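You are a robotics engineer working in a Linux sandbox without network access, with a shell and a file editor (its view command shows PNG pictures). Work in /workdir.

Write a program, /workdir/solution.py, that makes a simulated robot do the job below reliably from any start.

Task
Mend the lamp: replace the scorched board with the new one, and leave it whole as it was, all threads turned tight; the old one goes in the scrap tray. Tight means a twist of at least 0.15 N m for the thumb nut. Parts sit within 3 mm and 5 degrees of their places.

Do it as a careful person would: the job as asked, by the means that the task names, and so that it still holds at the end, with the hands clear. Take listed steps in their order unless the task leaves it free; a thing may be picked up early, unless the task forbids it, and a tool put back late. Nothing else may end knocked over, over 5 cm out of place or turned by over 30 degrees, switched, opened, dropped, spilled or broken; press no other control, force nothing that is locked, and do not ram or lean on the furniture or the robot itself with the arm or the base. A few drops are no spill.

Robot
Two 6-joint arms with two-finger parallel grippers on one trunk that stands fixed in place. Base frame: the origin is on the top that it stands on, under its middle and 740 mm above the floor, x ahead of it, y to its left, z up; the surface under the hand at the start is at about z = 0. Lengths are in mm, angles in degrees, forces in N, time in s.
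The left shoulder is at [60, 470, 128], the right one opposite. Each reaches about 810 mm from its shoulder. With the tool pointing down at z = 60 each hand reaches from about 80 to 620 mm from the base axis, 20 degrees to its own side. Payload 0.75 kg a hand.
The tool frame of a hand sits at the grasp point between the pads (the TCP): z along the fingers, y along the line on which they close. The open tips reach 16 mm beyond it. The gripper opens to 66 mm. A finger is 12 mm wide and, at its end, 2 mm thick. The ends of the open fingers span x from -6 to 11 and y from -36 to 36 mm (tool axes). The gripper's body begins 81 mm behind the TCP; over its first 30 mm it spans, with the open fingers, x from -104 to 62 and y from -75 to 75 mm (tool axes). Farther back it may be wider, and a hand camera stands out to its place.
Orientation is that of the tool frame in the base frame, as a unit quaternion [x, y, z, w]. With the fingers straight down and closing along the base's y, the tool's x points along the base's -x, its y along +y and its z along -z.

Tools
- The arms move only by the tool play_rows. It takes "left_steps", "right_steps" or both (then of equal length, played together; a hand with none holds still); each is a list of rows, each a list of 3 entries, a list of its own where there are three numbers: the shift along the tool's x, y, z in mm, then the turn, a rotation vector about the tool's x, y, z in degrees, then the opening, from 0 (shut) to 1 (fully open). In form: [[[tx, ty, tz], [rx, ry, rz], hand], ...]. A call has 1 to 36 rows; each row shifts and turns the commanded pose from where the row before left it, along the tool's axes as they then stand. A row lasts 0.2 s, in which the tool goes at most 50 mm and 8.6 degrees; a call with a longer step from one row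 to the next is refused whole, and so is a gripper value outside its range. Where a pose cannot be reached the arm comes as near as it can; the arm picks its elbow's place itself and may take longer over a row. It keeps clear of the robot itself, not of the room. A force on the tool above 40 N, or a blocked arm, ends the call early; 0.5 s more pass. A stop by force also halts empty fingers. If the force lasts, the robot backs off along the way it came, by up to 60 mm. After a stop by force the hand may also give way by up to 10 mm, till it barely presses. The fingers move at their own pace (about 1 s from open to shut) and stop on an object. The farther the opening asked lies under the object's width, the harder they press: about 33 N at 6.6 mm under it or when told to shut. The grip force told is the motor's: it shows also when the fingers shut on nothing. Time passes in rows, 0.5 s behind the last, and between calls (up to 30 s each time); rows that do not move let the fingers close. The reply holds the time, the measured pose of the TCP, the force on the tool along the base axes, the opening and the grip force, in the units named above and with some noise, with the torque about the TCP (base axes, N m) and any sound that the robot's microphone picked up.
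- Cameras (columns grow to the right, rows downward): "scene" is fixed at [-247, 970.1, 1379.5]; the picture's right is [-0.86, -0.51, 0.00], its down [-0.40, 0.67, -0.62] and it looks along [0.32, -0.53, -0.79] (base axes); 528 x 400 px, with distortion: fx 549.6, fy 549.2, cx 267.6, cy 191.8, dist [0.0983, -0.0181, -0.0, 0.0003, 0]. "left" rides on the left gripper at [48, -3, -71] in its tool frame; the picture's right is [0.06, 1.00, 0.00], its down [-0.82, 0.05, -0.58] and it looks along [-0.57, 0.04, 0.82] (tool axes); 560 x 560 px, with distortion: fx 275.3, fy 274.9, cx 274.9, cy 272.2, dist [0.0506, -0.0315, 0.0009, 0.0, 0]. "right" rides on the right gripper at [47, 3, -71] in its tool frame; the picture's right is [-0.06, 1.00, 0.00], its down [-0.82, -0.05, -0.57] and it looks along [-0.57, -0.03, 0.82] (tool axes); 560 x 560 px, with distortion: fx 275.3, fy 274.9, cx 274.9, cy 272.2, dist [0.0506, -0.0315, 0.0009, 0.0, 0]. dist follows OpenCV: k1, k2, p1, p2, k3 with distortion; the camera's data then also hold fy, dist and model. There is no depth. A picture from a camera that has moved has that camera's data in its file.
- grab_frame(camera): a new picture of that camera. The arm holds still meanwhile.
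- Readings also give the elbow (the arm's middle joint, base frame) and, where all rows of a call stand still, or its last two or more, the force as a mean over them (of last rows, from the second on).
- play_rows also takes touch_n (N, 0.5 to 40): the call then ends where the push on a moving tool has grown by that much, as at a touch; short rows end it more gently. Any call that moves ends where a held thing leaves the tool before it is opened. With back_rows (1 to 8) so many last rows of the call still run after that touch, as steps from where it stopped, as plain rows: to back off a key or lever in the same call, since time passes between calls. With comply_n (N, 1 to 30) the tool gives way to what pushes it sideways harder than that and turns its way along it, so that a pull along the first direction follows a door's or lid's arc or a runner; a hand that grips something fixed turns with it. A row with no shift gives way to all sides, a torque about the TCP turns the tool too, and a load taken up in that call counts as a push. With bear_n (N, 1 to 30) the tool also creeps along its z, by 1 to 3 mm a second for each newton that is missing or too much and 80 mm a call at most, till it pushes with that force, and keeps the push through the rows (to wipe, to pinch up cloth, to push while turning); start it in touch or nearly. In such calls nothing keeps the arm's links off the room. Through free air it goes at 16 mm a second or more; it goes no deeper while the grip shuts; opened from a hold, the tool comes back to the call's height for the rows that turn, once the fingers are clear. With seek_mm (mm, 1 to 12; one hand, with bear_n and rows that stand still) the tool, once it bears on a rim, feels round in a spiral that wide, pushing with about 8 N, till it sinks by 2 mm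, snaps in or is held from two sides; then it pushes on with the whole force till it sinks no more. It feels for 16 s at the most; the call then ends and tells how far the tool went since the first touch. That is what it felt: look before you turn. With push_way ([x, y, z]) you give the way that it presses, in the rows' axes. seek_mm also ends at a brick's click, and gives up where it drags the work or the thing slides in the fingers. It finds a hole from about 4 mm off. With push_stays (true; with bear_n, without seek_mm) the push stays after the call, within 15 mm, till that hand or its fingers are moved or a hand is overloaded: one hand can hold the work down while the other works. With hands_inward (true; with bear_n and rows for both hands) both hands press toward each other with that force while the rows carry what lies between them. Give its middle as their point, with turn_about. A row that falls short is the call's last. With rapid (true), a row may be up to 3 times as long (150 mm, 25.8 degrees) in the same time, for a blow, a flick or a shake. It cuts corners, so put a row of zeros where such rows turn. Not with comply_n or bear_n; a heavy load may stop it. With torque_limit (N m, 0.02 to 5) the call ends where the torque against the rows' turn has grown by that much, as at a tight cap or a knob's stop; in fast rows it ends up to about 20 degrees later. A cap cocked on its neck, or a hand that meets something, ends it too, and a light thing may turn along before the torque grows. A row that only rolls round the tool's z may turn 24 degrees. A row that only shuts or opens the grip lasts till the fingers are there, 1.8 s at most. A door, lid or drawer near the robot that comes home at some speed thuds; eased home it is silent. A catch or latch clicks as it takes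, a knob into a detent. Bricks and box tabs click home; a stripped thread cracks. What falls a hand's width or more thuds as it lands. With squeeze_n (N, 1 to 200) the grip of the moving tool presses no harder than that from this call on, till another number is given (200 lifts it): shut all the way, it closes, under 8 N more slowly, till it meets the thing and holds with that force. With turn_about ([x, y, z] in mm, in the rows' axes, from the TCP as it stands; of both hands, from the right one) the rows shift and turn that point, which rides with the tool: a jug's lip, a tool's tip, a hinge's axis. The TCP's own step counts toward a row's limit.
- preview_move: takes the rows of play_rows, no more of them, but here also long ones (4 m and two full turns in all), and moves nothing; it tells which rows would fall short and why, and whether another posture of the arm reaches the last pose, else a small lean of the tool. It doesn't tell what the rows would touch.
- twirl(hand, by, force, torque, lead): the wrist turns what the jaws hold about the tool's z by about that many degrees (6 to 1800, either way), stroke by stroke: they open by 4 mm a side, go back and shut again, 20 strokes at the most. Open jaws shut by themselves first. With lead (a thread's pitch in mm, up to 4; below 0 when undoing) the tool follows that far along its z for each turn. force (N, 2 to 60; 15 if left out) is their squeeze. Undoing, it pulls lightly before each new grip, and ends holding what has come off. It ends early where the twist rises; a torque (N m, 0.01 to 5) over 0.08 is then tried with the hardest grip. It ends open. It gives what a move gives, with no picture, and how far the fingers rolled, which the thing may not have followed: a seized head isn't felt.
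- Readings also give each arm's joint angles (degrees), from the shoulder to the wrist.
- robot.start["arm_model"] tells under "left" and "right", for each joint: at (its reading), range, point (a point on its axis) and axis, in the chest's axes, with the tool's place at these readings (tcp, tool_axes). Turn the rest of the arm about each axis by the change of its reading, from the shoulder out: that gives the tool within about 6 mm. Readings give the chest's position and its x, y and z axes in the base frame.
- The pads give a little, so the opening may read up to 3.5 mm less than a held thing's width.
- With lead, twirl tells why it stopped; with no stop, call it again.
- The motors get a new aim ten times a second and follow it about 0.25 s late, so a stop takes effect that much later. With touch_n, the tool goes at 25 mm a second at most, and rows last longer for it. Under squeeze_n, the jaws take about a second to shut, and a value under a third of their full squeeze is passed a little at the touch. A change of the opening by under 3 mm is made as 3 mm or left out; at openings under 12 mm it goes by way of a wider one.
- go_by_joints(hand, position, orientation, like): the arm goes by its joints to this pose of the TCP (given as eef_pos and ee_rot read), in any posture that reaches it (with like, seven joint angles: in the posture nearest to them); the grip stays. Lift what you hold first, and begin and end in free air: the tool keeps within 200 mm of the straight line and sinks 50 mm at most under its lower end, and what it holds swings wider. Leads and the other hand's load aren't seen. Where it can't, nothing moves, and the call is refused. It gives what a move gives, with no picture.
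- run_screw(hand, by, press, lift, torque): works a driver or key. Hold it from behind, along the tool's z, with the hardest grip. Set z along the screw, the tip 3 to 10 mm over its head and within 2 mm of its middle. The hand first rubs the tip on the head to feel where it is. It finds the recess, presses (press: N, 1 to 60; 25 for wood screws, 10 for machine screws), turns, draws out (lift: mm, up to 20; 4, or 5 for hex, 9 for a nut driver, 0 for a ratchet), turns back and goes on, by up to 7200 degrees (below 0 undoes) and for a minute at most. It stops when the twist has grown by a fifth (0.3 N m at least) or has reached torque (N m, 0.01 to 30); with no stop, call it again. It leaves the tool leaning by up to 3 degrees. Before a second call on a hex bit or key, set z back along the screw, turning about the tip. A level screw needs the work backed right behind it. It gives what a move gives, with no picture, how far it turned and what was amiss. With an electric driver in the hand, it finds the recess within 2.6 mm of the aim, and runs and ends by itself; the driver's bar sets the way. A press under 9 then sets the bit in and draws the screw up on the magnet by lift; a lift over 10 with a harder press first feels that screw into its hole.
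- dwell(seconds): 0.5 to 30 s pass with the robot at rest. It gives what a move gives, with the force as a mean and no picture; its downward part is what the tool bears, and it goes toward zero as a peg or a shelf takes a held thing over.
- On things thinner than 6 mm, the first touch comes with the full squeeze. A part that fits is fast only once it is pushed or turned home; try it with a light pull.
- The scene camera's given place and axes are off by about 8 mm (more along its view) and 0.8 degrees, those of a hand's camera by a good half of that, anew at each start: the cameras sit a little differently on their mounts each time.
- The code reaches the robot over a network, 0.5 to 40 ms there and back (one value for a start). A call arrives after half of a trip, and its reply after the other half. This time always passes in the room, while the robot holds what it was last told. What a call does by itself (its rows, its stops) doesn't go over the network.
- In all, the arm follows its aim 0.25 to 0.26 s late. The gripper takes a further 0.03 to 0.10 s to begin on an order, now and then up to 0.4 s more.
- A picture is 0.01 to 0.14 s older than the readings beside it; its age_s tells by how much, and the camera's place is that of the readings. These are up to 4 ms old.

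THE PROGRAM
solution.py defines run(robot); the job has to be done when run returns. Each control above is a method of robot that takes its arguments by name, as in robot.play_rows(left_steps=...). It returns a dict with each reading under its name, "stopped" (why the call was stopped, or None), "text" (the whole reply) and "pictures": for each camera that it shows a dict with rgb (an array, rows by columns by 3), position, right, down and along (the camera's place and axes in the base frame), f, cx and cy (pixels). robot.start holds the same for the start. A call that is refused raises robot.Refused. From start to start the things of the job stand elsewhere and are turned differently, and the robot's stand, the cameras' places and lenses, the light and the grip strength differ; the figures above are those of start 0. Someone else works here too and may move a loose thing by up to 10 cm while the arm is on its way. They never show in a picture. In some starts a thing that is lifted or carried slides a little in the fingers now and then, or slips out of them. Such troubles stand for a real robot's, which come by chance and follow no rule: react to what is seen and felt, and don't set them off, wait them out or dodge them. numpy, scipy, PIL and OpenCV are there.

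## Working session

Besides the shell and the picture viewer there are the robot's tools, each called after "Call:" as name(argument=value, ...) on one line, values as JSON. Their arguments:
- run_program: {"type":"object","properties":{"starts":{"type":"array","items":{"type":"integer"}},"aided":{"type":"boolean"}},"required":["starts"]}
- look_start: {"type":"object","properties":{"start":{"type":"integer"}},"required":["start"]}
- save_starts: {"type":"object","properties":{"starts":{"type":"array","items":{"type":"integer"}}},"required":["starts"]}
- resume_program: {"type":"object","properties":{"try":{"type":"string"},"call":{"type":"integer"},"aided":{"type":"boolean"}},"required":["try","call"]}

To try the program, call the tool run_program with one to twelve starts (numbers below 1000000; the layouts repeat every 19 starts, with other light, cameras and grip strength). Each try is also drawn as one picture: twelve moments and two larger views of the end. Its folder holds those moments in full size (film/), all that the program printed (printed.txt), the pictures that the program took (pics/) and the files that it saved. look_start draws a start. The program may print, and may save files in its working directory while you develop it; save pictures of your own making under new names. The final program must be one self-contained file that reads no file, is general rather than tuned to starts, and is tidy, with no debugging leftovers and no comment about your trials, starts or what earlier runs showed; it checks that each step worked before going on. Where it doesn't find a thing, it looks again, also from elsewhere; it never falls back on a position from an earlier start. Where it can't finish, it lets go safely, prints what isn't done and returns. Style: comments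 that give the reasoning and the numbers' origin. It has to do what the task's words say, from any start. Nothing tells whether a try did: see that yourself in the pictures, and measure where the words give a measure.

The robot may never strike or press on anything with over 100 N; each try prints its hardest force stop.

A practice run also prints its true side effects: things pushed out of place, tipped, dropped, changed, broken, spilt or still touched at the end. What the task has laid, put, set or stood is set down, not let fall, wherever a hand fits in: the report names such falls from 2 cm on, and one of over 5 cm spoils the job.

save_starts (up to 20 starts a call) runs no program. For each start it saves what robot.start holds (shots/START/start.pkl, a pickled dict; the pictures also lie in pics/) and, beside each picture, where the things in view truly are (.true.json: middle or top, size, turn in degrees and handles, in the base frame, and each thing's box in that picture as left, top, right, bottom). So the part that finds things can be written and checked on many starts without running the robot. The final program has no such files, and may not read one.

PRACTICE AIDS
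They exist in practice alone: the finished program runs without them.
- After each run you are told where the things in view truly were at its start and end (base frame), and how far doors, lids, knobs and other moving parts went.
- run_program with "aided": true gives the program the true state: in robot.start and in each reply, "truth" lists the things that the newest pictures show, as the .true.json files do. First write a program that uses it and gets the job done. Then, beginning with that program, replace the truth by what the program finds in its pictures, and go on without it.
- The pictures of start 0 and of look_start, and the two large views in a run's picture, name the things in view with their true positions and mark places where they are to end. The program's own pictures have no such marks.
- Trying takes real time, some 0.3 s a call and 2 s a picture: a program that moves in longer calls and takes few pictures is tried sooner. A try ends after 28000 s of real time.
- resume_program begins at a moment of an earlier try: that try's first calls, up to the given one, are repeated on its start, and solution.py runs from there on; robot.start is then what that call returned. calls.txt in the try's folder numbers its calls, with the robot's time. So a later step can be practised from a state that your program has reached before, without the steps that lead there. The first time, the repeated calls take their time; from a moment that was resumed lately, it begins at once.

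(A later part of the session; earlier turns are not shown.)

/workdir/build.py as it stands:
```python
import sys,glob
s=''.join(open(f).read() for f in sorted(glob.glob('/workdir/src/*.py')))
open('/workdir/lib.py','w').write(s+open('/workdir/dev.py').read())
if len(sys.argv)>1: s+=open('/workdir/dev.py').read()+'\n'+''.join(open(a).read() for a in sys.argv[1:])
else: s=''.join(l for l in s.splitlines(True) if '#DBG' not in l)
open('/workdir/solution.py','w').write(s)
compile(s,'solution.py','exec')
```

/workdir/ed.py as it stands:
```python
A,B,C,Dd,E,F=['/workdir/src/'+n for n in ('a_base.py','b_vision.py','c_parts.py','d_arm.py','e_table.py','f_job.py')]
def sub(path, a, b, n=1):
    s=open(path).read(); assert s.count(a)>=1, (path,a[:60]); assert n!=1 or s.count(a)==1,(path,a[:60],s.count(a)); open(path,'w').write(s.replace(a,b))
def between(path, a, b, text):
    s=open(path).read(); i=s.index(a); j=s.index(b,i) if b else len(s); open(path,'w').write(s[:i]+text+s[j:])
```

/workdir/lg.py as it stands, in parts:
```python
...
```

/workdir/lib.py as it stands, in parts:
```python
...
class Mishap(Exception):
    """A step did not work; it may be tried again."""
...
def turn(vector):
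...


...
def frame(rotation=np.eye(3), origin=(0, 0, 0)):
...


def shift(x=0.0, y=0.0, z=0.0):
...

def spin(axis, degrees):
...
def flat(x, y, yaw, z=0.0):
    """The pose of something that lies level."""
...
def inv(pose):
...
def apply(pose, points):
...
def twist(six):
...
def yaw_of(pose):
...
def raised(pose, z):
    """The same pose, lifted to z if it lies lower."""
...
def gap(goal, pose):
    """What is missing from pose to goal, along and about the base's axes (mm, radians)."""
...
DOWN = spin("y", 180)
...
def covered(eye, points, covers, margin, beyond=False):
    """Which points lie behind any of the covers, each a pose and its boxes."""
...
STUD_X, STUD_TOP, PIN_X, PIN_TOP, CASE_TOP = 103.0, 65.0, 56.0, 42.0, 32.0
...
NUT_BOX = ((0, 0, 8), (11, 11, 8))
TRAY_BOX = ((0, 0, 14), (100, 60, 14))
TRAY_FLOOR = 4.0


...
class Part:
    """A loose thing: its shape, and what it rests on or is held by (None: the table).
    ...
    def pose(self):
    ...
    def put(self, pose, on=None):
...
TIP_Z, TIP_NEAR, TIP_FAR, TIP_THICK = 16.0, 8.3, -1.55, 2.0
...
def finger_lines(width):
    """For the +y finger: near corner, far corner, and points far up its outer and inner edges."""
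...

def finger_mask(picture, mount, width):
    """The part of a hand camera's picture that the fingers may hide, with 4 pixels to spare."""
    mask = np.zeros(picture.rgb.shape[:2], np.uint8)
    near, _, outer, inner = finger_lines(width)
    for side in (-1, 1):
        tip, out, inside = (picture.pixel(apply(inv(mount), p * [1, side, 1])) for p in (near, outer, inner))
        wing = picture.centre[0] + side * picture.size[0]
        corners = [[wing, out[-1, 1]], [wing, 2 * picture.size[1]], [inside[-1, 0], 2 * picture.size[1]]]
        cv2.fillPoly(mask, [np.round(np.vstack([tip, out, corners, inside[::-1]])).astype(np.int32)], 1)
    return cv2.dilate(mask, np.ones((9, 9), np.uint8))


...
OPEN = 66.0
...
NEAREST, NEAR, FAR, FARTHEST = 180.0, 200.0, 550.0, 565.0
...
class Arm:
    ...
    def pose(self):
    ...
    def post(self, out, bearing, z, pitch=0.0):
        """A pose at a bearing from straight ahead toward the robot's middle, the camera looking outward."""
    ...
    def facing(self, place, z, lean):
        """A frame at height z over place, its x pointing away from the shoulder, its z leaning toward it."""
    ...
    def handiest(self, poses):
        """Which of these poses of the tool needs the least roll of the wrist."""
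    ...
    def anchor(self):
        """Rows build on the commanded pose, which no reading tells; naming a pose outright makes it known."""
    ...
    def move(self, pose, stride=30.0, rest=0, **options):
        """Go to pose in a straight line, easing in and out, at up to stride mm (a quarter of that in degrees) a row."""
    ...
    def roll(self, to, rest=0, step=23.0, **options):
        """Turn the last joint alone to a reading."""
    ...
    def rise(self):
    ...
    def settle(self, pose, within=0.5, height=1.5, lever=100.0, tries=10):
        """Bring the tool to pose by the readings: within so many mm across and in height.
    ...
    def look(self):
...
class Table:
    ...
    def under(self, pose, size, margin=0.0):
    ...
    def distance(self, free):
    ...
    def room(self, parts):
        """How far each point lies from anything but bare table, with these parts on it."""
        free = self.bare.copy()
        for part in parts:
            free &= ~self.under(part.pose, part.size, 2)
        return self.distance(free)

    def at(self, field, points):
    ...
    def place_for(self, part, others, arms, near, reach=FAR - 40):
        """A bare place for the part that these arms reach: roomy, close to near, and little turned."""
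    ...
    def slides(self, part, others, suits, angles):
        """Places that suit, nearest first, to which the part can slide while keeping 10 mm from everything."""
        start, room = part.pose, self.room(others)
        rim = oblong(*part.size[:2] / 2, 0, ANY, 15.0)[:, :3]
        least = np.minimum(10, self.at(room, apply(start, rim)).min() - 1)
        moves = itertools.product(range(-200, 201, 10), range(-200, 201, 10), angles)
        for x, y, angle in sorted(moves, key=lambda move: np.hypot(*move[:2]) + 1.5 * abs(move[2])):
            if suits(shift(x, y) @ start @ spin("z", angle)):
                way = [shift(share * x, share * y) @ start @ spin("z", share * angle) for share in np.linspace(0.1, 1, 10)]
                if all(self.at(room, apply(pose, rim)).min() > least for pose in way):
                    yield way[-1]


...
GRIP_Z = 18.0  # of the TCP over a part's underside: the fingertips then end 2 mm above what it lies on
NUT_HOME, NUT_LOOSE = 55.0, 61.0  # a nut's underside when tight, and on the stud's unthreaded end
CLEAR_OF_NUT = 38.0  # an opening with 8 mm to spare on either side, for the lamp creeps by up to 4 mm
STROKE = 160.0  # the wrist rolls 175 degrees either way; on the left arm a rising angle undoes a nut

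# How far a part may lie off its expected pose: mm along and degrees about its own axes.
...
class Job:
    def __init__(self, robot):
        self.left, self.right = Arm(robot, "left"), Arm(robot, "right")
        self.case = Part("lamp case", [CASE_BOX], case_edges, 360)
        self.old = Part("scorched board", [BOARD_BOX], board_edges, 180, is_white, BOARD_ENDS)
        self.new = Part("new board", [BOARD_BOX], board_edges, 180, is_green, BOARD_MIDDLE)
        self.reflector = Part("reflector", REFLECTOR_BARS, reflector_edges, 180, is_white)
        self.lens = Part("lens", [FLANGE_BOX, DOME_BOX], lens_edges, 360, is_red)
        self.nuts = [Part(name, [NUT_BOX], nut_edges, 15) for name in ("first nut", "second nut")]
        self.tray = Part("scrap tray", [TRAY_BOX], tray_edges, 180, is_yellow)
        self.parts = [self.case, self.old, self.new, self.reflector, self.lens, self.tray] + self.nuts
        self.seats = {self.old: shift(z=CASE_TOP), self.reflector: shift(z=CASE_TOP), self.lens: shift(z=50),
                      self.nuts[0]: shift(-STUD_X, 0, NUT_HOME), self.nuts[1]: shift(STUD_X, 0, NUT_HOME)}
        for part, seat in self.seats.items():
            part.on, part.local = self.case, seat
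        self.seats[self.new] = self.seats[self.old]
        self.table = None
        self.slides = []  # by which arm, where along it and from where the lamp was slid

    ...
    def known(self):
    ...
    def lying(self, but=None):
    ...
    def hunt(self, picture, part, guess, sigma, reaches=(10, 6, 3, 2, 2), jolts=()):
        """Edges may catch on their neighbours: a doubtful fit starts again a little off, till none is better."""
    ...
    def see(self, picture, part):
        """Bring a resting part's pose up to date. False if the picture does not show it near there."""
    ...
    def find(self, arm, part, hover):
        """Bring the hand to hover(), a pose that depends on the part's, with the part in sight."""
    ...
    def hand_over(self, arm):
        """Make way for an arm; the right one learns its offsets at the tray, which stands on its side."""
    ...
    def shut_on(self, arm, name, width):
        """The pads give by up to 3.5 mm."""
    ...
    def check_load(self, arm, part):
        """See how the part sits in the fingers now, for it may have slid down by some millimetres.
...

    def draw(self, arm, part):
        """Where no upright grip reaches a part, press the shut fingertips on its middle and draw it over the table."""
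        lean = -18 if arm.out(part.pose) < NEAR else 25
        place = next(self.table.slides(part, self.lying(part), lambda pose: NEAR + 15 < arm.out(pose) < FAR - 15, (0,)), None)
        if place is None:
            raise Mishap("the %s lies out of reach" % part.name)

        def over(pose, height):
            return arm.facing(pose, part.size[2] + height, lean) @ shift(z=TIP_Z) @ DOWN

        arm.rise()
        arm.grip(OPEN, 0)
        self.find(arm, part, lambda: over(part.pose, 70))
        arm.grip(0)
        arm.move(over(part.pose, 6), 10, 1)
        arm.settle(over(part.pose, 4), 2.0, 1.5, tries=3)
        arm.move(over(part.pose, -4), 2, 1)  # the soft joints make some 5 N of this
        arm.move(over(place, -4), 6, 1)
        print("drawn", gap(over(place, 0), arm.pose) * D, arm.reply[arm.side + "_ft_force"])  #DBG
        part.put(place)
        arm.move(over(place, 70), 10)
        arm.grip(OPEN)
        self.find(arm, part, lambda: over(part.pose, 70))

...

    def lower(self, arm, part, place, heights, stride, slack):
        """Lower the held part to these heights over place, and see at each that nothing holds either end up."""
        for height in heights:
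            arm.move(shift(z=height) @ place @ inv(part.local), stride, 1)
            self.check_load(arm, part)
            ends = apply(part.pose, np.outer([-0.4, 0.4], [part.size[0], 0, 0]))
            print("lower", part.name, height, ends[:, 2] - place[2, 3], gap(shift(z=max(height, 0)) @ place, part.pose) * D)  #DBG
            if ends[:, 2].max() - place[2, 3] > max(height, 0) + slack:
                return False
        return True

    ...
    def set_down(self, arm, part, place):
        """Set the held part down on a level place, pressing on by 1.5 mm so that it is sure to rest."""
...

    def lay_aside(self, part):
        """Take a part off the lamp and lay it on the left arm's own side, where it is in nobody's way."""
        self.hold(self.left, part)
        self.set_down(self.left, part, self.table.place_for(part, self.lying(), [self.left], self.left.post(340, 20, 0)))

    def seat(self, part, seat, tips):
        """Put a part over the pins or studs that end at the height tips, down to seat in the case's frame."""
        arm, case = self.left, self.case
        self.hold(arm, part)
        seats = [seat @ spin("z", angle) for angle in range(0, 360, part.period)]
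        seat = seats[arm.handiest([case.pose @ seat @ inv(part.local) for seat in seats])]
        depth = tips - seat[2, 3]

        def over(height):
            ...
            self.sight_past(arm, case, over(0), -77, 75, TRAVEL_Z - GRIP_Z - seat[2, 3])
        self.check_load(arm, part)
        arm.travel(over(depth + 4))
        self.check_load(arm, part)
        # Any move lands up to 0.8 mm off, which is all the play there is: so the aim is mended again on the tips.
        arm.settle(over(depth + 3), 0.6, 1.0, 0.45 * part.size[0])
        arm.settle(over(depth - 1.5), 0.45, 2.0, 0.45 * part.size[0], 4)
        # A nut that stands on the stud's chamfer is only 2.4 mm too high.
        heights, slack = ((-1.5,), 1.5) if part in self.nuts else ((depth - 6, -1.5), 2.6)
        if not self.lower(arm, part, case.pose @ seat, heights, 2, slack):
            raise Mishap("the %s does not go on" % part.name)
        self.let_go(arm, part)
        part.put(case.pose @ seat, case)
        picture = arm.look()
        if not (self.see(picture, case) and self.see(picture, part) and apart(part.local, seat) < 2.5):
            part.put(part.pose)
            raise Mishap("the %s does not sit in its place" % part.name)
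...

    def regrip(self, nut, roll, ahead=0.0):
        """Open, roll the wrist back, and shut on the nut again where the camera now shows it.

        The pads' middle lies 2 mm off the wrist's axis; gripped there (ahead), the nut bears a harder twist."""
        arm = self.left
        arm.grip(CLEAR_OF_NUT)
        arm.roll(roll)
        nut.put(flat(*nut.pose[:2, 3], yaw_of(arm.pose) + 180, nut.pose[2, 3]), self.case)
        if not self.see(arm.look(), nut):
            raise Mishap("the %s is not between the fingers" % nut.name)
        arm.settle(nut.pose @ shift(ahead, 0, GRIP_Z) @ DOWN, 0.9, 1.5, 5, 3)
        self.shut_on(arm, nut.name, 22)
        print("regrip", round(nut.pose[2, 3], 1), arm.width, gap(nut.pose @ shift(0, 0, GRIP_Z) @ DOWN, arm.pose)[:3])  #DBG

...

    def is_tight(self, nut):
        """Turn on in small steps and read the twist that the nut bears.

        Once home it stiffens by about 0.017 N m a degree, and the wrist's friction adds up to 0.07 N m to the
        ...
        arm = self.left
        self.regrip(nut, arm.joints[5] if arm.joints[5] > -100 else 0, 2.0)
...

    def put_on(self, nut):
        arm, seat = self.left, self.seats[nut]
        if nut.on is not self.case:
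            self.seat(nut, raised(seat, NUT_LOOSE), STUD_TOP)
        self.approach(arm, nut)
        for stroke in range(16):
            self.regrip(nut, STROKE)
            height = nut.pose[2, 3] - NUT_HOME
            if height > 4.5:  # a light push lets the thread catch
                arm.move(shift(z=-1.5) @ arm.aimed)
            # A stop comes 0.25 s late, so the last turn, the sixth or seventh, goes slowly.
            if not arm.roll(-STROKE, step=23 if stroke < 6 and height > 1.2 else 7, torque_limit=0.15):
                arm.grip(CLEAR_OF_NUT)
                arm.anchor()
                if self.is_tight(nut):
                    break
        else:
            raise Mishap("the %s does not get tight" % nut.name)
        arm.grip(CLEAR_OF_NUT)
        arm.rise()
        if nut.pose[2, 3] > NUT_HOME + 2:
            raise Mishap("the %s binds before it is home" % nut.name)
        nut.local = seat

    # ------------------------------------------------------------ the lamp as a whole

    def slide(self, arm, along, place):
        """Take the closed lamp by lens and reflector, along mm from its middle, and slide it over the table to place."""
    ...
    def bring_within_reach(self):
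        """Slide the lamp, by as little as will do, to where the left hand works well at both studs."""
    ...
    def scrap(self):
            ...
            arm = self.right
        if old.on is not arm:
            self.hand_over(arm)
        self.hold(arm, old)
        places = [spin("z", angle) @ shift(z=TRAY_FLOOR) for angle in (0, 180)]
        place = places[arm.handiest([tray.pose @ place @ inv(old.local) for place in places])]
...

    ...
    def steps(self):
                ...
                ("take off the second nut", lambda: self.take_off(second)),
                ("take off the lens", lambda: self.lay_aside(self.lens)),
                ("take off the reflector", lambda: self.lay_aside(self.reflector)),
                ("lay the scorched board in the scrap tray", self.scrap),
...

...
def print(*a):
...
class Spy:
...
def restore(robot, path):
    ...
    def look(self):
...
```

```bash
cd /workdir && cat > /tmp/e2.py <<'EOF'
from ed import *
sub(C, '''TRAY_BOX = ((0, 0, 14), (100, 60, 14))
''', '''TRAY_BOX = ((0, 0, 14), (100, 60, 14))
TRAY_WALLS = [((x, 0, 14), (2, 60, 14)) for x in (-98, 98)] + [((0, y, 14), (100, 2, 14)) for y in (-58, 58)]
''')
sub(C, '''def finger_mask(picture, mount, width):''', '''def finger_points(width):
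    """Points on both fingers' edges, in the tool's frame."""
    near, _, outer, inner = finger_lines(width)
    one = np.vstack([near, outer, inner, np.c_[inner[:16, 0], outer[:, 1:]]])
    return np.vstack([one, one * [1, -1, 1]])


def finger_mask(picture, mount, width):''')
sub(F, 'Part("scrap tray", [TRAY_BOX], tray_edges, 180, is_yellow)', 'Part("scrap tray", TRAY_WALLS, tray_edges, 180, is_yellow, [TRAY_BOX])')
sub(E, '''        """How far each point lies from anything but bare table, with these parts on it."""''',
       '''        """How far each point lies from anything but bare table, with these parts on it; below 0, how far within."""''')
sub(E, "        return self.distance(free)\n", "        return self.distance(free) - self.distance(~free)\n")
sub(E, "self.at(room, apply(start, rim)).min() - 1)", "self.at(room, apply(start, rim)).min() - 4)")
sub(E, '''to which the part can slide while keeping 10 mm from everything."""''', '''to which the part can slide: 10 mm clear of everything, or as clear as it is."""''')

between(F, "    def draw(self, arm, part):", "    def lower(self", '''    def grips(self, arm, part, pose, spare=0.0):
        """The hand's poses, in the part's frame, that the arm reaches and that have room with the part at pose."""
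        grips = [spin("z", angle) @ shift(z=GRIP_Z) @ DOWN for angle in range(0, 360, min(part.period, 180))]
        if pose[2, 3] > TRAY_FLOOR + 4:
            return grips
        if not NEAREST + 2 * spare < arm.out(pose) < FARTHEST + 5 - 2 * spare:
            return []
        others = [(other.pose, other.boxes) for other in self.known() if other is not part]
        fingers, above = finger_points(part.size[1] + 14), (shift(z=9999) @ pose)[:3, 3]
        return [grip for grip in grips if not covered(above, apply(pose @ grip, fingers), others, 1 + spare).any()]

    def draw(self, arm, part):
        """Where no grip is to be had, press the shut fingertips on the part's middle and draw it over the table."""
        lean = np.interp(arm.out(part.pose), (NEAREST, NEAR + 20, FAR - 20, FARTHEST), (-18, 0, 0, 25))

        def over(pose, height):
            return arm.facing(pose, part.size[2] + height, lean) @ shift(z=TIP_Z) @ DOWN

        arm.rise()
        arm.grip(OPEN, 0)
        self.find(arm, part, lambda: over(part.pose, 70))
        if self.grips(arm, part, part.pose):
            return
        place = next(self.table.slides(part, self.lying(part), lambda pose: self.grips(arm, part, pose, 15), (0,)), None)
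        if place is None:
            raise Mishap("the %s cannot be got at" % part.name)
        arm.grip(0)
        arm.move(over(part.pose, 6), 10, 1)
        arm.settle(over(part.pose, 4), 2.0, 1.5, tries=3)
        arm.move(over(part.pose, -4), 2, 1)  # the soft joints make some 5 N of this
        arm.move(over(place, -4), 6, 1)
        print("drawn", gap(over(place, 0), arm.pose) * D, arm.reply[arm.side + "_ft_force"])  #DBG
        part.put(place)
        arm.move(over(place, 70), 10)
        arm.grip(OPEN)
        self.find(arm, part, lambda: over(part.pose, 70))

    def approach(self, arm, part):
        """Bring the open fingers round a part's middle. Returns the hand's pose in the part's frame."""
        for _ in range(4):
            grips = self.grips(arm, part, part.pose)
            if not grips:
                self.draw(arm, part)
                continue
            grip = grips[arm.handiest([part.pose @ grip for grip in grips])]
            arm.rise()
            arm.grip(part.size[1] + 14, 0)
            self.find(arm, part, lambda: part.pose @ shift(z=50) @ grip)
            if any(np.allclose(grip, other) for other in self.grips(arm, part, part.pose)):
                arm.move(part.pose @ grip, 10, 1)
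                if not self.see(arm.look(), part):
                    raise Mishap("the %s is not between the fingers" % part.name)
                return grip
        raise Mishap("the fingers have no room at the " + part.name)

    def lift(self, arm, part):
        """Lift the gripped part: off the lamp slowly at first. False if it stays fast there."""
        start, was_on = arm.pose, part.on
        if part.pose[2, 3] > CASE_TOP - 4:
            part.put(part.pose, arm)
            arm.move(shift(z=12) @ start, 3, 1)
            lamp = self.hunt(arm.look(), self.case, self.case.pose, (2, 2, 4, 1, 1, 1), (6, 3, 2, 2))
            gain = (arm.pose - lamp.pose @ inv(self.case.pose) @ start)[2, 3]
            print("lift", part.name, round(gain, 1), gap(arm.pose, start) * D, round(lamp.share, 2), arm.reply[arm.side + "_ft_force"])  #DBG
            if gain < 6:
                arm.move(start, 3, 1)
                part.put(part.pose, was_on)
                return False
        part.put(part.pose, arm)
        arm.move(shift(z=40) @ start, 6, 1)
        self.check_load(arm, part)
        return True

    def hold(self, arm, part):
        """Pick the part up, unless it is in the hand already."""
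        if part.on is not arm:
            grip = self.approach(arm, part)
            arm.settle(part.pose @ grip, 0.7, 1.0, part.size[0] / 2, 4)
            self.shut_on(arm, part.name, part.size[1])
            if not self.lift(arm, part):
                raise Mishap("the %s does not come off" % part.name)

''')
between(F, "    def lay_aside(self, part):", "    def seat(self", '''    def lay_aside(self, part, out, bearing):
        """Take a part off the lamp and lay it on the left arm's own side, near a post of that arm."""
        self.hold(self.left, part)
        place = self.table.place_for(part, self.lying() + [self.between], [self.left], self.left.post(out, bearing, 0))
        self.set_down(self.left, part, place)

''')
sub(F, '''        self.table = None
''', '''        self.wound = dict.fromkeys(self.nuts, THREAD)  # degrees by which each nut is turned on
        self.between = Part("room for passing a board from hand to hand", [((0, 0, 0), (130, 110, 0))], None, 180)
        self.between.put(shift(250))
        self.table = None
''')
sub(F, '''STROKE = 160.0  # the wrist rolls 175 degrees either way; on the left arm a rising angle undoes a nut
''', '''STROKE = 155.0  # the wrist rolls 175 degrees either way; on the left arm a rising angle undoes a nut
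THREAD = 2020.0  # degrees: a nut rises by 1 mm a turn, and by 5.6 mm in all
''')
sub(F, '''((depth - 6, -1.5), 2.6)''', '''((depth - 8.5, -1.5), 4.3)''')
between(F, "    def regrip(self", "    def is_tight(self", '''    def follow_hand(self, nut):
        """A nut is round, so its axes are kept along the hand's."""
        nut.put(flat(*nut.pose[:2, 3], yaw_of(self.left.pose) + 180, nut.pose[2, 3]), self.case)

    def regrip(self, nut, roll, ahead=0.0):
        """Open, roll the wrist back, and shut on the nut again where the camera now shows it.

        The pads' middle lies 2 mm off the wrist's axis; gripped there (ahead), the nut bears a harder twist."""
        arm = self.left
        arm.grip(CLEAR_OF_NUT)
        arm.roll(roll)
        self.follow_hand(nut)
        if not self.see(arm.look(), nut):
            raise Mishap("the %s is not between the fingers" % nut.name)
        arm.settle(nut.pose @ shift(ahead, 0, GRIP_Z) @ DOWN, 0.9, 1.5, 5, 3)
        self.shut_on(arm, nut.name, 22)
        print("regrip", round(nut.local[2, 3], 1), arm.width, gap(nut.pose @ shift(0, 0, GRIP_Z) @ DOWN, arm.pose)[:3])  #DBG

    def wind(self, nut, roll, **options):
        """Turn the gripped nut till the wrist reads roll, and count the turn. False if it was stopped early."""
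        before = self.left.joints[5]
        done = self.left.roll(roll, **options)
        self.wound[nut] += before - (roll if done else self.left.joints[5])
        self.follow_hand(nut)
        return done

    def undo(self, nut):
        """Turn a nut off. Once free it may topple off the stud, so it is lifted without being let go."""
        arm = self.left
        self.approach(arm, nut)
        self.regrip(nut, 0, 2.0)
        self.wind(nut, 40, step=7)
        for _ in range(12):
            self.regrip(nut, -STROKE)
            self.wind(nut, STROKE)
            if self.wound[nut] < 0 and self.lift(arm, nut):
                return
        raise Mishap("the %s does not come off" % nut.name)

    def take_off(self, nut):
        if nut.on is self.case:
            self.bring_within_reach()
            self.undo(nut)
        self.lay_aside(nut, 270, -10)

''')
between(F, "    def put_on(self, nut):", "    # ------------------------------------------------------------ the lamp as a whole", '''    def put_on(self, nut):
        arm, seat = self.left, self.seats[nut]
        if nut.on is not self.case:
            self.seat(nut, raised(seat, NUT_LOOSE), STUD_TOP)
            self.wound[nut] = 0.0
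        self.approach(arm, nut)
        for _ in range(16):
            self.regrip(nut, STROKE)
            if nut.local[2, 3] > NUT_LOOSE - 1.5:  # a light push lets the thread catch
                arm.move(shift(z=-1.5) @ arm.aimed)
            # A stop comes 0.25 s late, so the strokes that may bring the nut home go slowly.
            if not self.wind(nut, -STROKE, step=23 if self.wound[nut] < THREAD - 400 else 7, torque_limit=0.15):
                arm.grip(CLEAR_OF_NUT)
                arm.anchor()
                if self.is_tight(nut):
                    break
        else:
            raise Mishap("the %s does not get tight" % nut.name)
        arm.grip(CLEAR_OF_NUT)
        arm.rise()
        print("wound", self.wound[nut], nut.local[2, 3])  #DBG
        if self.wound[nut] < THREAD - 360 and nut.local[2, 3] > NUT_HOME + 1:
            self.undo(nut)
            raise Mishap("the %s binds before it is home" % nut.name)
        nut.local = seat

''')
sub(F, "self.lay_aside(self.lens))", "self.lay_aside(self.lens, 420, 0))")
sub(F, "self.lay_aside(self.reflector))", "self.lay_aside(self.reflector, 360, 25))")
sub(F, '''        if old.on is not arm:
            self.hand_over(arm)
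        self.hold(arm, old)
''', '''        if old.on is not arm:
            self.hand_over(arm)
        self.hold(arm, old)
''')
EOF
python3 /tmp/e2.py && python3 build.py full.py && cat > t24.py <<'EOF'
# offline parking plan for every layout
from lib import *
import glob
class R: pass
ims=[]
for lay in range(19):
    c=sorted(glob.glob('runs/02[258]_start%d/ck_2.pkl'%lay)+glob.glob('runs/02[258]_start%d/ck_1.pkl'%lay))
    if not c: continue
    r=R(); job=restore(r,c[-1]); T=job.table
    between=Part("b", [((0, 0, 0), (130, 110, 0))], None, 180); between.put(shift(250))
    for n,p in zip(job.nuts,(0,1)): n.on,n.local=job.case,job.seats[n]
    out=[]
    try:
        for part,o,b in ((job.nuts[0],270,-10),(job.nuts[1],270,-10),(job.lens,420,0),(job.reflector,360,25)):
            pl=T.place_for(part,job.lying()+[between],[job.left],job.left.post(o,b,0)); part.put(pl); out.append((int(pl[0,3]),int(pl[1,3])))
        pl=T.place_for(job.old,job.lying(),[job.left,job.right],shift(250),FARTHEST-10); job.old.put(pl); out.append((int(pl[0,3]),int(pl[1,3])))
    except Mishap as m: out.append(m)
    print(lay,c[-1][5:],out,[len(job.grips(job.left,p,p.pose)) for p in job.lying() if p not in (job.case,job.tray)])
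    im=np.dstack([T.bare*160]*3).astype(np.uint8); im[T.headroom==0]=(0,0,120)
    for p,col in zip(job.parts,[(0,0,0),(0,80,160),(0,200,0),(255,255,255),(0,0,255),(0,255,255),(255,0,255),(255,0,255)]):
        if p.local is not None and p.on is None: im[T.under(p.pose,p.size)]=col if p is not job.case else (255,100,0)
    im=np.ascontiguousarray(im[::-1][:200,10:170]); im=cv2.resize(im,None,fx=1.6,fy=1.6,interpolation=cv2.INTER_NEAREST); cv2.putText(im,str(lay),(3,15),0,.5,(0,255,0),1); ims.append(im)
while len(ims)%6: ims.append(ims[0]*0)
cv2.imwrite('v/a.png',np.vstack([np.hstack(ims[i:i+6]) for i in range(0,len(ims),6)]))
EOF
python3 t24.py
```

```text
1 028_start1/ck_2.pkl [(330, 480), (400, 480), (480, 400), (320, 350), (230, -20)] [2, 2, 2, 2, 24, 24]
2 028_start2/ck_2.pkl [(330, 430), (400, 430), (510, 350), (190, 280), (250, 0)] [2, 2, 2, 2, 24, 24]
3 028_start3/ck_2.pkl [(330, 520), (300, 460), (480, 470), (150, 240), (250, 0)] [2, 2, 2, 2, 24, 24]
4 022_start4/ck_2.pkl [(330, 520), (330, 450), (470, 470), (290, 360), (270, -40)] [2, 2, 2, 2, 24, 24]
5 025_start5/ck_2.pkl [(330, 520), (330, 450), (420, 490), (270, 360), (300, -30)] [2, 0, 2, 2, 24, 24]
6 028_start6/ck_2.pkl [(330, 520), (330, 450), (500, 450), (280, 330), (250, 0)] [2, 2, 2, 2, 24, 24]
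7 025_start7/ck_2.pkl [(330, 520), (340, 450), (480, 470), (390, 300), (160, 0)] [2, 2, 2, 2, 24, 24]
8 028_start8/ck_2.pkl [(330, 520), (290, 460), (480, 470), (350, 270), (290, 0)] [2, 2, 2, 2, 24, 24]
9 022_start9/ck_2.pkl [(330, 520), (360, 460), (440, 530), (300, 290), (170, 70)] [2, 0, 2, 2, 24, 24]
10 022_start10/ck_2.pkl [(330, 520), (330, 450), (480, 470), (300, 320), (320, 0)] [2, 2, 2, 2, 24, 24]
11 022_start11/ck_2.pkl [(330, 520), (320, 590), (480, 470), (420, 310), (170, 0)] [2, 2, 2, 2, 24, 24]
12 028_start12/ck_2.pkl [(330, 520), (290, 460), (400, 470), (180, 220), (190, 30)] [2, 2, 2, 2, 24, 24]
13 028_start13/ck_2.pkl [(330, 520), (290, 460), (480, 470), (450, 260), (210, -20)] [2, 2, 2, 2, 24, 24]
14 028_start14/ck_2.pkl [(330, 520), (320, 450), (260, 590), (250, 260), (280, 10)] [2, 2, 2, 2, 24, 24]
15 028_start15/ck_2.pkl [(330, 520), (390, 490), (480, 470), (150, 250), (150, 30)] [2, 2, 2, 2, 24, 24]
16 028_start16/ck_2.pkl [(330, 520), (390, 490), (480, 470), (390, 310), (350, 0)] [2, 2, 2, 2, 24, 24]
17 028_start17/ck_2.pkl [(330, 520), (330, 450), (380, 590), (360, 280), (190, -20)] [2, 2, 2, 2, 24, 24]
18 028_start18/ck_2.pkl [(330, 520), (330, 450), (480, 470), (120, 240), (180, -10)] [2, 2, 2, 2, 24, 24]
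```

View /workdir/v/a.png

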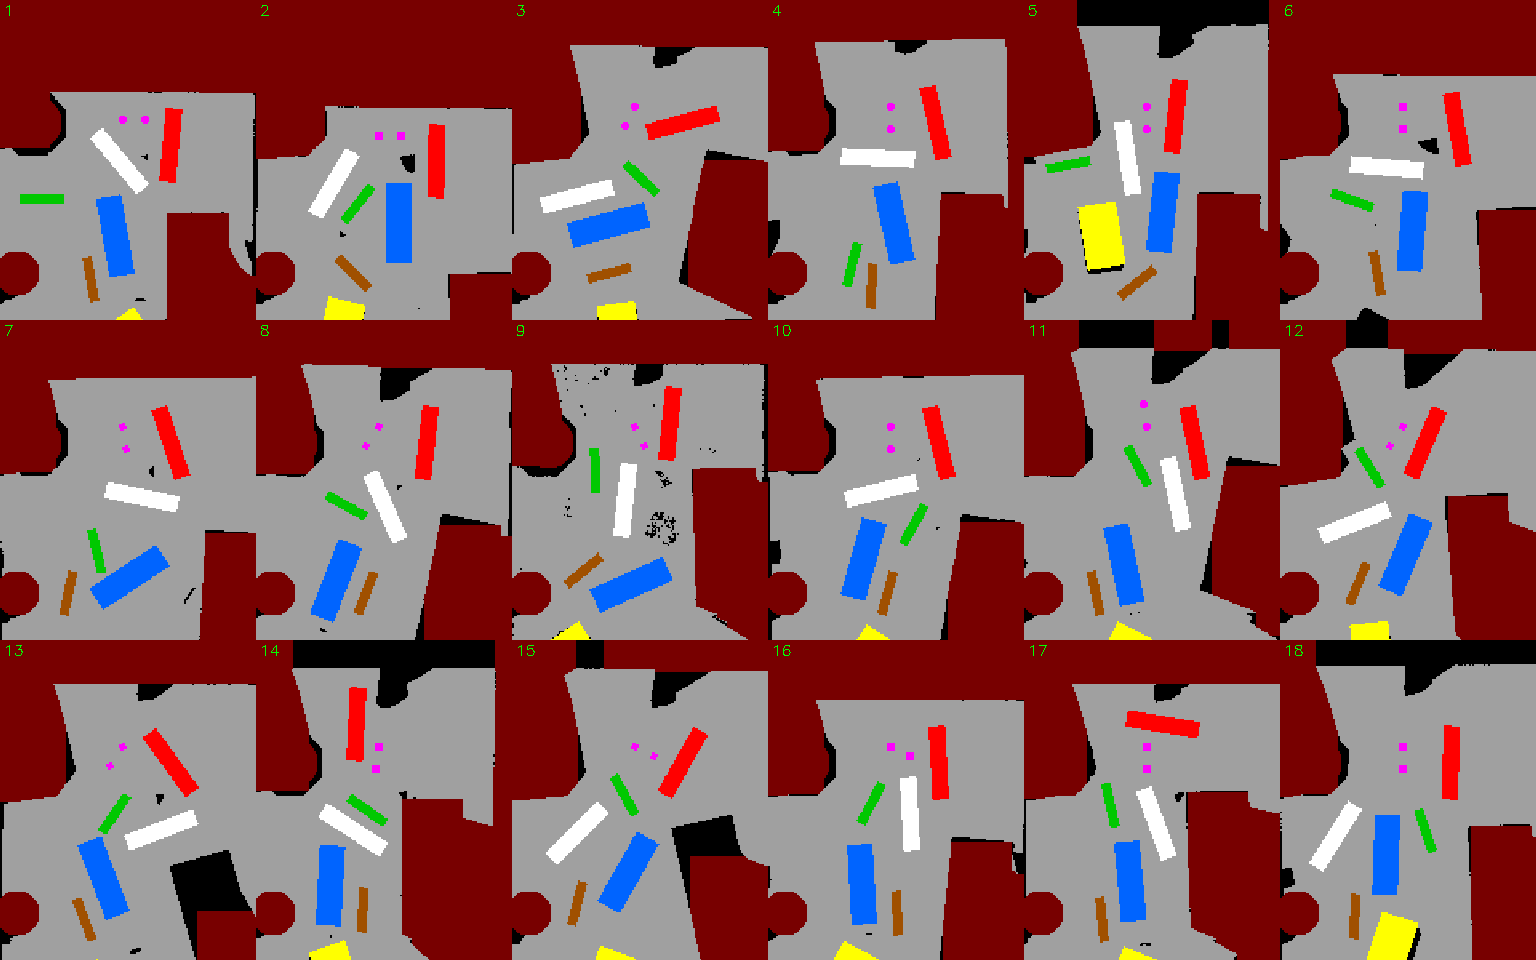

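```bash
cd /workdir
cat > o.py <<'EOF'
FIRST,LAST,FROM=0,3,None
THREAD=1000
EOF
python3 build.py full.py o.py
```

```text
(no output)
```

Call:
run_program(starts=[17,8], aided=true)

```text
start 17: the program ran to its end; ended at 339 s after 229 calls; force stops 0; side effects: none; picture: runs/029_start17/film.png
truly, at the start (base frame, mm): lamp case middle [301.0, 63.0, 33.0], turned -84.0 degrees; new board middle [215.0, 341.0, 6.0], turned 103.0 degrees; lamp reflector middle [301.0, 63.0, 41.0], turned -84.0 degrees; lamp lens middle [301.0, 63.0, 57.0], turned -84.0 degrees; thumb nut middle [290.0, 166.0, 63.0], turned -84.0 degrees; thumb nut middle [311.0, -39.0, 63.0], turned -84.0 degrees; scrap tray top [282.0, -221.0, 4.0], turned -111.0 degrees; leaflet middle [551.0, 177.0, 133.0], turned -88.0 degrees; scrap tray middle [282.0, -221.0, 14.0], turned -111.0 degrees
truly, at the end (base frame, mm): lamp case middle [269.0, 107.0, 33.0], turned -83.0 degrees; new board middle [215.0, 341.0, 6.0], turned 103.0 degrees; lamp reflector middle [269.0, 107.0, 41.0], turned -83.0 degrees; lamp lens middle [269.0, 107.0, 58.0], turned -83.0 degrees; thumb nut middle [326.0, 523.0, 8.0], turned -102.0 degrees; thumb nut middle [327.0, 453.0, 8.0], turned -112.0 degrees; scrap tray top [282.0, -221.0, 4.0], turned -111.0 degrees; scrap tray middle [282.0, -221.0, 14.0], turned -111.0 degrees; leaflet middle [551.0, 177.0, 133.0], turned -88.0 degrees

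start 8: the program ran to its end; ended at 286 s after 196 calls; force stops 0; side effects: none; picture: runs/029_start8/film.png
truly, at the start (base frame, mm): lamp case middle [211.0, 46.0, 33.0], turned -110.0 degrees; new board middle [235.0, 281.0, 6.0], turned -27.0 degrees; lamp reflector middle [211.0, 46.0, 41.0], turned -110.0 degrees; lamp lens middle [211.0, 46.0, 57.0], turned -110.0 degrees; thumb nut middle [245.0, 143.0, 63.0], turned -110.0 degrees; thumb nut middle [176.0, -51.0, 63.0], turned -110.0 degrees; scrap tray top [327.0, -257.0, 4.0], turned -59.0 degrees; scrap tray middle [327.0, -257.0, 14.0], turned -59.0 degrees; leaflet middle [592.0, 41.0, 133.0], turned -101.0 degrees
truly, at the end (base frame, mm): lamp case middle [198.0, 52.0, 33.0], turned -110.0 degrees; new board middle [235.0, 281.0, 6.0], turned -27.0 degrees; lamp reflector middle [198.0, 52.0, 41.0], turned -110.0 degrees; lamp lens middle [198.0, 52.0, 58.0], turned -110.0 degrees; thumb nut middle [329.0, 534.0, 8.0], turned -141.0 degrees; thumb nut middle [332.0, 465.0, 8.0], turned -112.0 degrees; scrap tray top [327.0, -257.0, 4.0], turned -59.0 degrees; scrap tray middle [327.0, -257.0, 14.0], turned -59.0 degrees
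```

```bash
cd /workdir && python3 lg.py 029_start17 1 2 | cut -c1-200; python3 lg.py 029_start8 0 2 | cut -c1-200
```

```text
STEP 1 take off the first nut call 33 t 54
slide left 0 [300.74 59.93 0. 0. 0. -84.35] [280.74 99.93 0. 0. 0. -84.35]
drag [-0.7 4.46 0.59 0.86 0.33 0.21] [10.1, -18.1, 0.4]
drag [ 1.73 -0.88 0.77 -0.45 -0.02 0.5 ] [7.6, -14.5, -4.3]
drag [ 1.83 -1.74 0.58 -0.62 -0.3 0.51] [-1.9, 2.9, -0.7]
 f106 c51 lamp case alone 0.67 77 [0.0 0.1 0.0 -0.0 0.0 0.0]
 spot 108 c54 lamp case 0.9 358 [279.13 102.25 0.44] -84.7 0.3 0.22s
 spot 110 c56 lamp case 0.99 321 [279.46 101.85 -0.37] -84.6 0.3 0.22s
 spot 126 c58 lamp case 0.99 323 [279.24 102.23 -0.17] -84.6 0.5 1.05s
 spot 142 c60 lamp case 0.94 249 [278.89 101.64 -0.99] -84.9 0.7 1.02s
 spot 158 c62 lamp case 0.99 432 [279.09 102.39 -0.09] -84.7 0.4 1.10s
cal left 5 [ 0. -0.02 -0.44 1.48 -0.32 1.53 0.03 -0.01 -0.07 -0.06 0.01 -0.03 1.32 -0.42 -0.02] 15.0
regrips 55.0/20.1 54.8/19.0 55.8/19.0 56.6/19.8 57.5/19.8
 f170 c100 lamp case 0.51 59 [-0.3 -1.6 3.4 0.2 0.4 0.9]
lift first nut 0.2 [-3.36 -0.73 4.46 0.65 0.84 -0.05] 0.51 [2.1, -6.6, -16.8]
regrips 58.2/19.8
 f174 c109 lamp case 0.17 11 [0.4 0.0 -0.1 0.0 0.1 -0.0]
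lift first nut 4.2 [-4.18 -1.31 4.37 0.84 0.76 -0.42] 0.17 [1.6, -4.5, -17.6]
regrips 59.1/19.8
 f178 c119 lamp case 0.0 1 [0.4 0.0 0.1 0.0 0.1 -0.0]
lift first nut 4.8 [-3.16 -0.92 5.06 0.87 0.66 -0.4 ] 0.0 [3.1, -6.2, -17.2]
regrips 60.1/19.8
 f182 c129 lamp case 0.0 1 [-0.4 0.1 0.7 0.0 0.0 0.0]
lift first nut 11.9 [-0.45 0.3 12.61 -0.03 -0.06 -0.27] 0.0 [0.5, 0.0, -5.7]
 f199 c137 first nut 0.66 21 [-0.2 -0.0 0.1 -0.1 0.3 -0.0]
lower first nut 6 [6.27 6.2 ] [-0.24 -0.11 -0.23 0.05 -0.21 0.02]
 f207 c139 first nut 0.66 21 [-0.1 -0.0 0.1 -0.0 0.1 -0.0]
lower first nut -1.5 [1.28 1.23] [-0.85 0.06 -1.25 0.01 -0.14 0.12]
STEP 2 take off the second nut call 142 t 217
regrips 54.4/19.4 54.4/20.1 55.0/19.8 55.9/19.0 56.6/19.4
 f226 c186 lamp case 0.19 51 [-2.0 -1.3 5.0 0.6 -0.8 -0.9]
lift second nut 0.1 [-1.76 1.74 6.49 0.9 0.55 -0.05] 0.19 [-2.9, 5.7, -13.0]
regrips 57.4/19.8
 f236 c195 lamp case 0.14 74 [-1.4 -2.0 3.0 0.8 -1.7 -0.8]
lift second nut -1.1 [-2.76 1.34 4.72 0.83 0.61 0.1 ] 0.14 [-0.9, 0.7, -13.2]
regrips 58.4/19.4
 f242 c205 lamp case 0.1 36 [-0.7 -0.4 7.0 0.1 -0.0 0.2]
lift second nut -0.8 [-1.92 1.85 6.23 0.98 0.58 0.06] 0.1 [-1.8, 6.7, -14.1]
regrips 59.2/19.8
 f246 c216 lamp case 0.08 59 [-0.3 -0.7 1.1 0.4 -0.6 -0.3]
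lift second nut 9.2 [-0.29 0.15 11.2 -0.07 0.12 0.04] 0.08 [0.5, -0.4, -5.2]
 f263 c224 second nut 0.68 22 [-0.1 0.0 0.1 0.1 0.0 -0.0]
lower second nut 6 [6.24 6.22] [-0.44 0.39 -0.23 -0.03 -0.09 0.19]
 f271 c226 second nut 0.48 17 [0.0 0.0 0.0 -0.0 0.2 -0.0]
lower second nut -1.5 [1.08 1.01] [-1.27 0.46 -1.05 0.01 -0.23 0.35]
The lamp is mended.
END call 229 t 338.5

STEP 0 find the lamp and the new board call 0 t 0
 spot 30 c23 lamp case 0.93 282 [241.55 74.43 -21.55] -109.9 5.8 1.74s
 spot 60 c23 lamp case 0.95 340 [252.3 56.03 0.96] -109.8 5.5 1.76s
 spot 76 c23 lamp case 0.99 195 [256.43 38.46 8.02] -110.4 4.6 0.97s
 spot 78 c23 lamp case 0.97 180 [241.88 71.43 -22.61] -110.2 5.0 0.30s
 spot 80 c25 lamp case 0.93 327 [237.06 55.07 -4.1 ] -111.9 5.7 0.19s
 spot 82 c27 lamp case 0.98 294 [231.76 52.58 -4.1 ] -112.6 5.6 0.18s
 spot 98 c29 lamp case 0.98 321 [233.93 50.58 -2.07] -112.4 5.8 0.88s
 spot 100 c31 lamp case 0.91 270 [227.92 45.59 1.32] -113.2 5.0 0.18s
 spot 116 c33 lamp case 0.99 333 [228.94 53.89 -5.8 ] -112.9 5.7 0.86s
cal left 5 [ 0. -0.25 0.31 6.04 -0.12 0.91 0.04 0. -0.12 -0.01 0.07 -0. 28.01 -23. 1.88] 30.3
 spot 117 c33 new board 0.98 249 [229.13 271.64 -1.89] -28.7 0.1 0.35s
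 spot 118 c33 new board 0.99 250 [227.72 273.07 -1.94] -28.6 0.0 0.35s
 spot 119 c33 new board 0.98 249 [226.34 272.88 -2.5 ] -28.5 0.0 0.35s
 spot 120 c33 new board 0.97 135 [225.06 273.62 -0.79] -28.3 0.0 0.34s
 spot 138 c33 scrap tray 0.0 27 [ 296.37 -250.5 0.05] -60.6 0.0 0.27s
[('lamp case', array([ 196.85, 37.04, -111.04])), ('new board', array([227.72, 273.07, -28.64]))]
STEP 1 take off the first nut call 33 t 54
regrips 54.4/20.5 54.4/20.1 55.4/20.1 56.2/20.5 56.7/20.1
 f148 c69 lamp case 0.0 2 [-0.3 -0.1 0.3 0.0 -0.0 0.0]
lift first nut 3.6 [-4.07 0.77 3.75 1.1 0.64 -0.12] 0.0 [0.1, -5.2, -17.7]
regrips 57.7/19.4
 f152 c79 lamp case 0.1 7 [-0.0 0.6 0.4 -0.1 0.0 -0.2]
lift first nut 3.5 [-3.41 0.39 3.99 1.03 0.51 -0.17] 0.1 [0.4, -3.9, -16.7]
regrips 58.3/19.0
 f156 c89 lamp case 0.1 7 [-0.6 -0.4 -0.1 0.1 -0.2 0.1]
lift first nut 3.8 [-3.48 0.5 3.34 0.76 0.88 -0.1 ] 0.1 [0.6, -5.1, -17.2]
regrips 59.5/19.8
 f160 c98 lamp case 0.0 3 [-0.3 0.1 0.3 -0.0 -0.0 -0.0]
lift first nut 12.1 [ 0.42 -0.21 12.39 0.01 -0.11 0.03] 0.0 [2.0, -1.2, -4.9]
lower first nut 6 [6.43 6.46] [-0.64 -0.24 -0.45 -0.12 0.05 -0.21]
 f178 c108 first nut 0.55 19 [0.1 0.0 -0.2 0.0 0.0 0.0]
lower first nut -1.5 [-1. -0.99] [-0.12 -0.43 1. -0.22 -0.02 -0.28]
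STEP 2 take off the second nut call 111 t 166
regrips 56.6/19.8 56.5/19.8 57.4/19.0 58.3/19.4 59.1/19.8
 f189 c154 lamp case 0.09 35 [0.7 0.2 0.4 -0.1 0.2 0.1]
lift second nut 4.9 [-1.64 1.91 4.91 0.85 0.16 0.07] 0.09 [-0.1, 2.0, -13.2]
regrips 60.0/19.4
 f195 c165 lamp case 0.03 59 [-1.0 -0.3 3.3 -0.1 -1.9 0.2]
lift second nut -1.7 [-1.14 2.07 5.03 0.86 0.16 -0.11] 0.03 [-0.3, 3.7, -14.6]
regrips 60.9/19.4
 f199 c174 lamp case 0.04 24 [0.4 -0.1 1.1 -0.2 -0.1 0.2]
lift second nut 4.7 [-0.18 2.24 5.93 0.92 0.18 -0.05] 0.04 [-0.8, 4.1, -13.9]
regrips 61.5/19.8
 f203 c183 lamp case 0.06 50 [-1.5 0.1 0.4 -0.4 -0.6 -0.1]
lift second nut 11.9 [-0.08 -0.44 13.44 -0.16 -0.01 -0.22] 0.06 [0.7, -2.4, -5.4]
lower second nut 6 [6.04 5.88] [ 0.31 -0.53 0.04 -0.09 -0.54 -0.33]
lower second nut -1.5 [-0.66 -0.71] [-0.19 -0.8 0.68 -0.18 -0.16 -0.13]
The lamp is mended.
END call 196 t 286.2
```

```bash
cd /workdir && cat > /tmp/e3.py <<'EOF'
from ed import *
between(F, "    def lift(self, arm, part):", "    def hold(self", '''    def lift(self, arm, part):
        """Lift the gripped part. False if it stays fast: the soft arm then makes at most 6.5 of the first 12 mm."""
        start = arm.pose
        if part.on is self.case:
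            arm.move(shift(z=12) @ start, 3, 1)
            print("lift", part.name, gap(arm.pose, start) * D, arm.reply[arm.side + "_ft_force"])  #DBG
            if arm.pose[2, 3] - start[2, 3] < 8.5:
                arm.move(start, 3, 1)
                return False
        part.put(arm.pose @ inv(start) @ part.pose, arm)
        arm.move(shift(z=40) @ start, 6, 1)
        self.check_load(arm, part)
        return True

''')
EOF
python3 /tmp/e3.py && python3 build.py full.py
```

```text
(no output)
```

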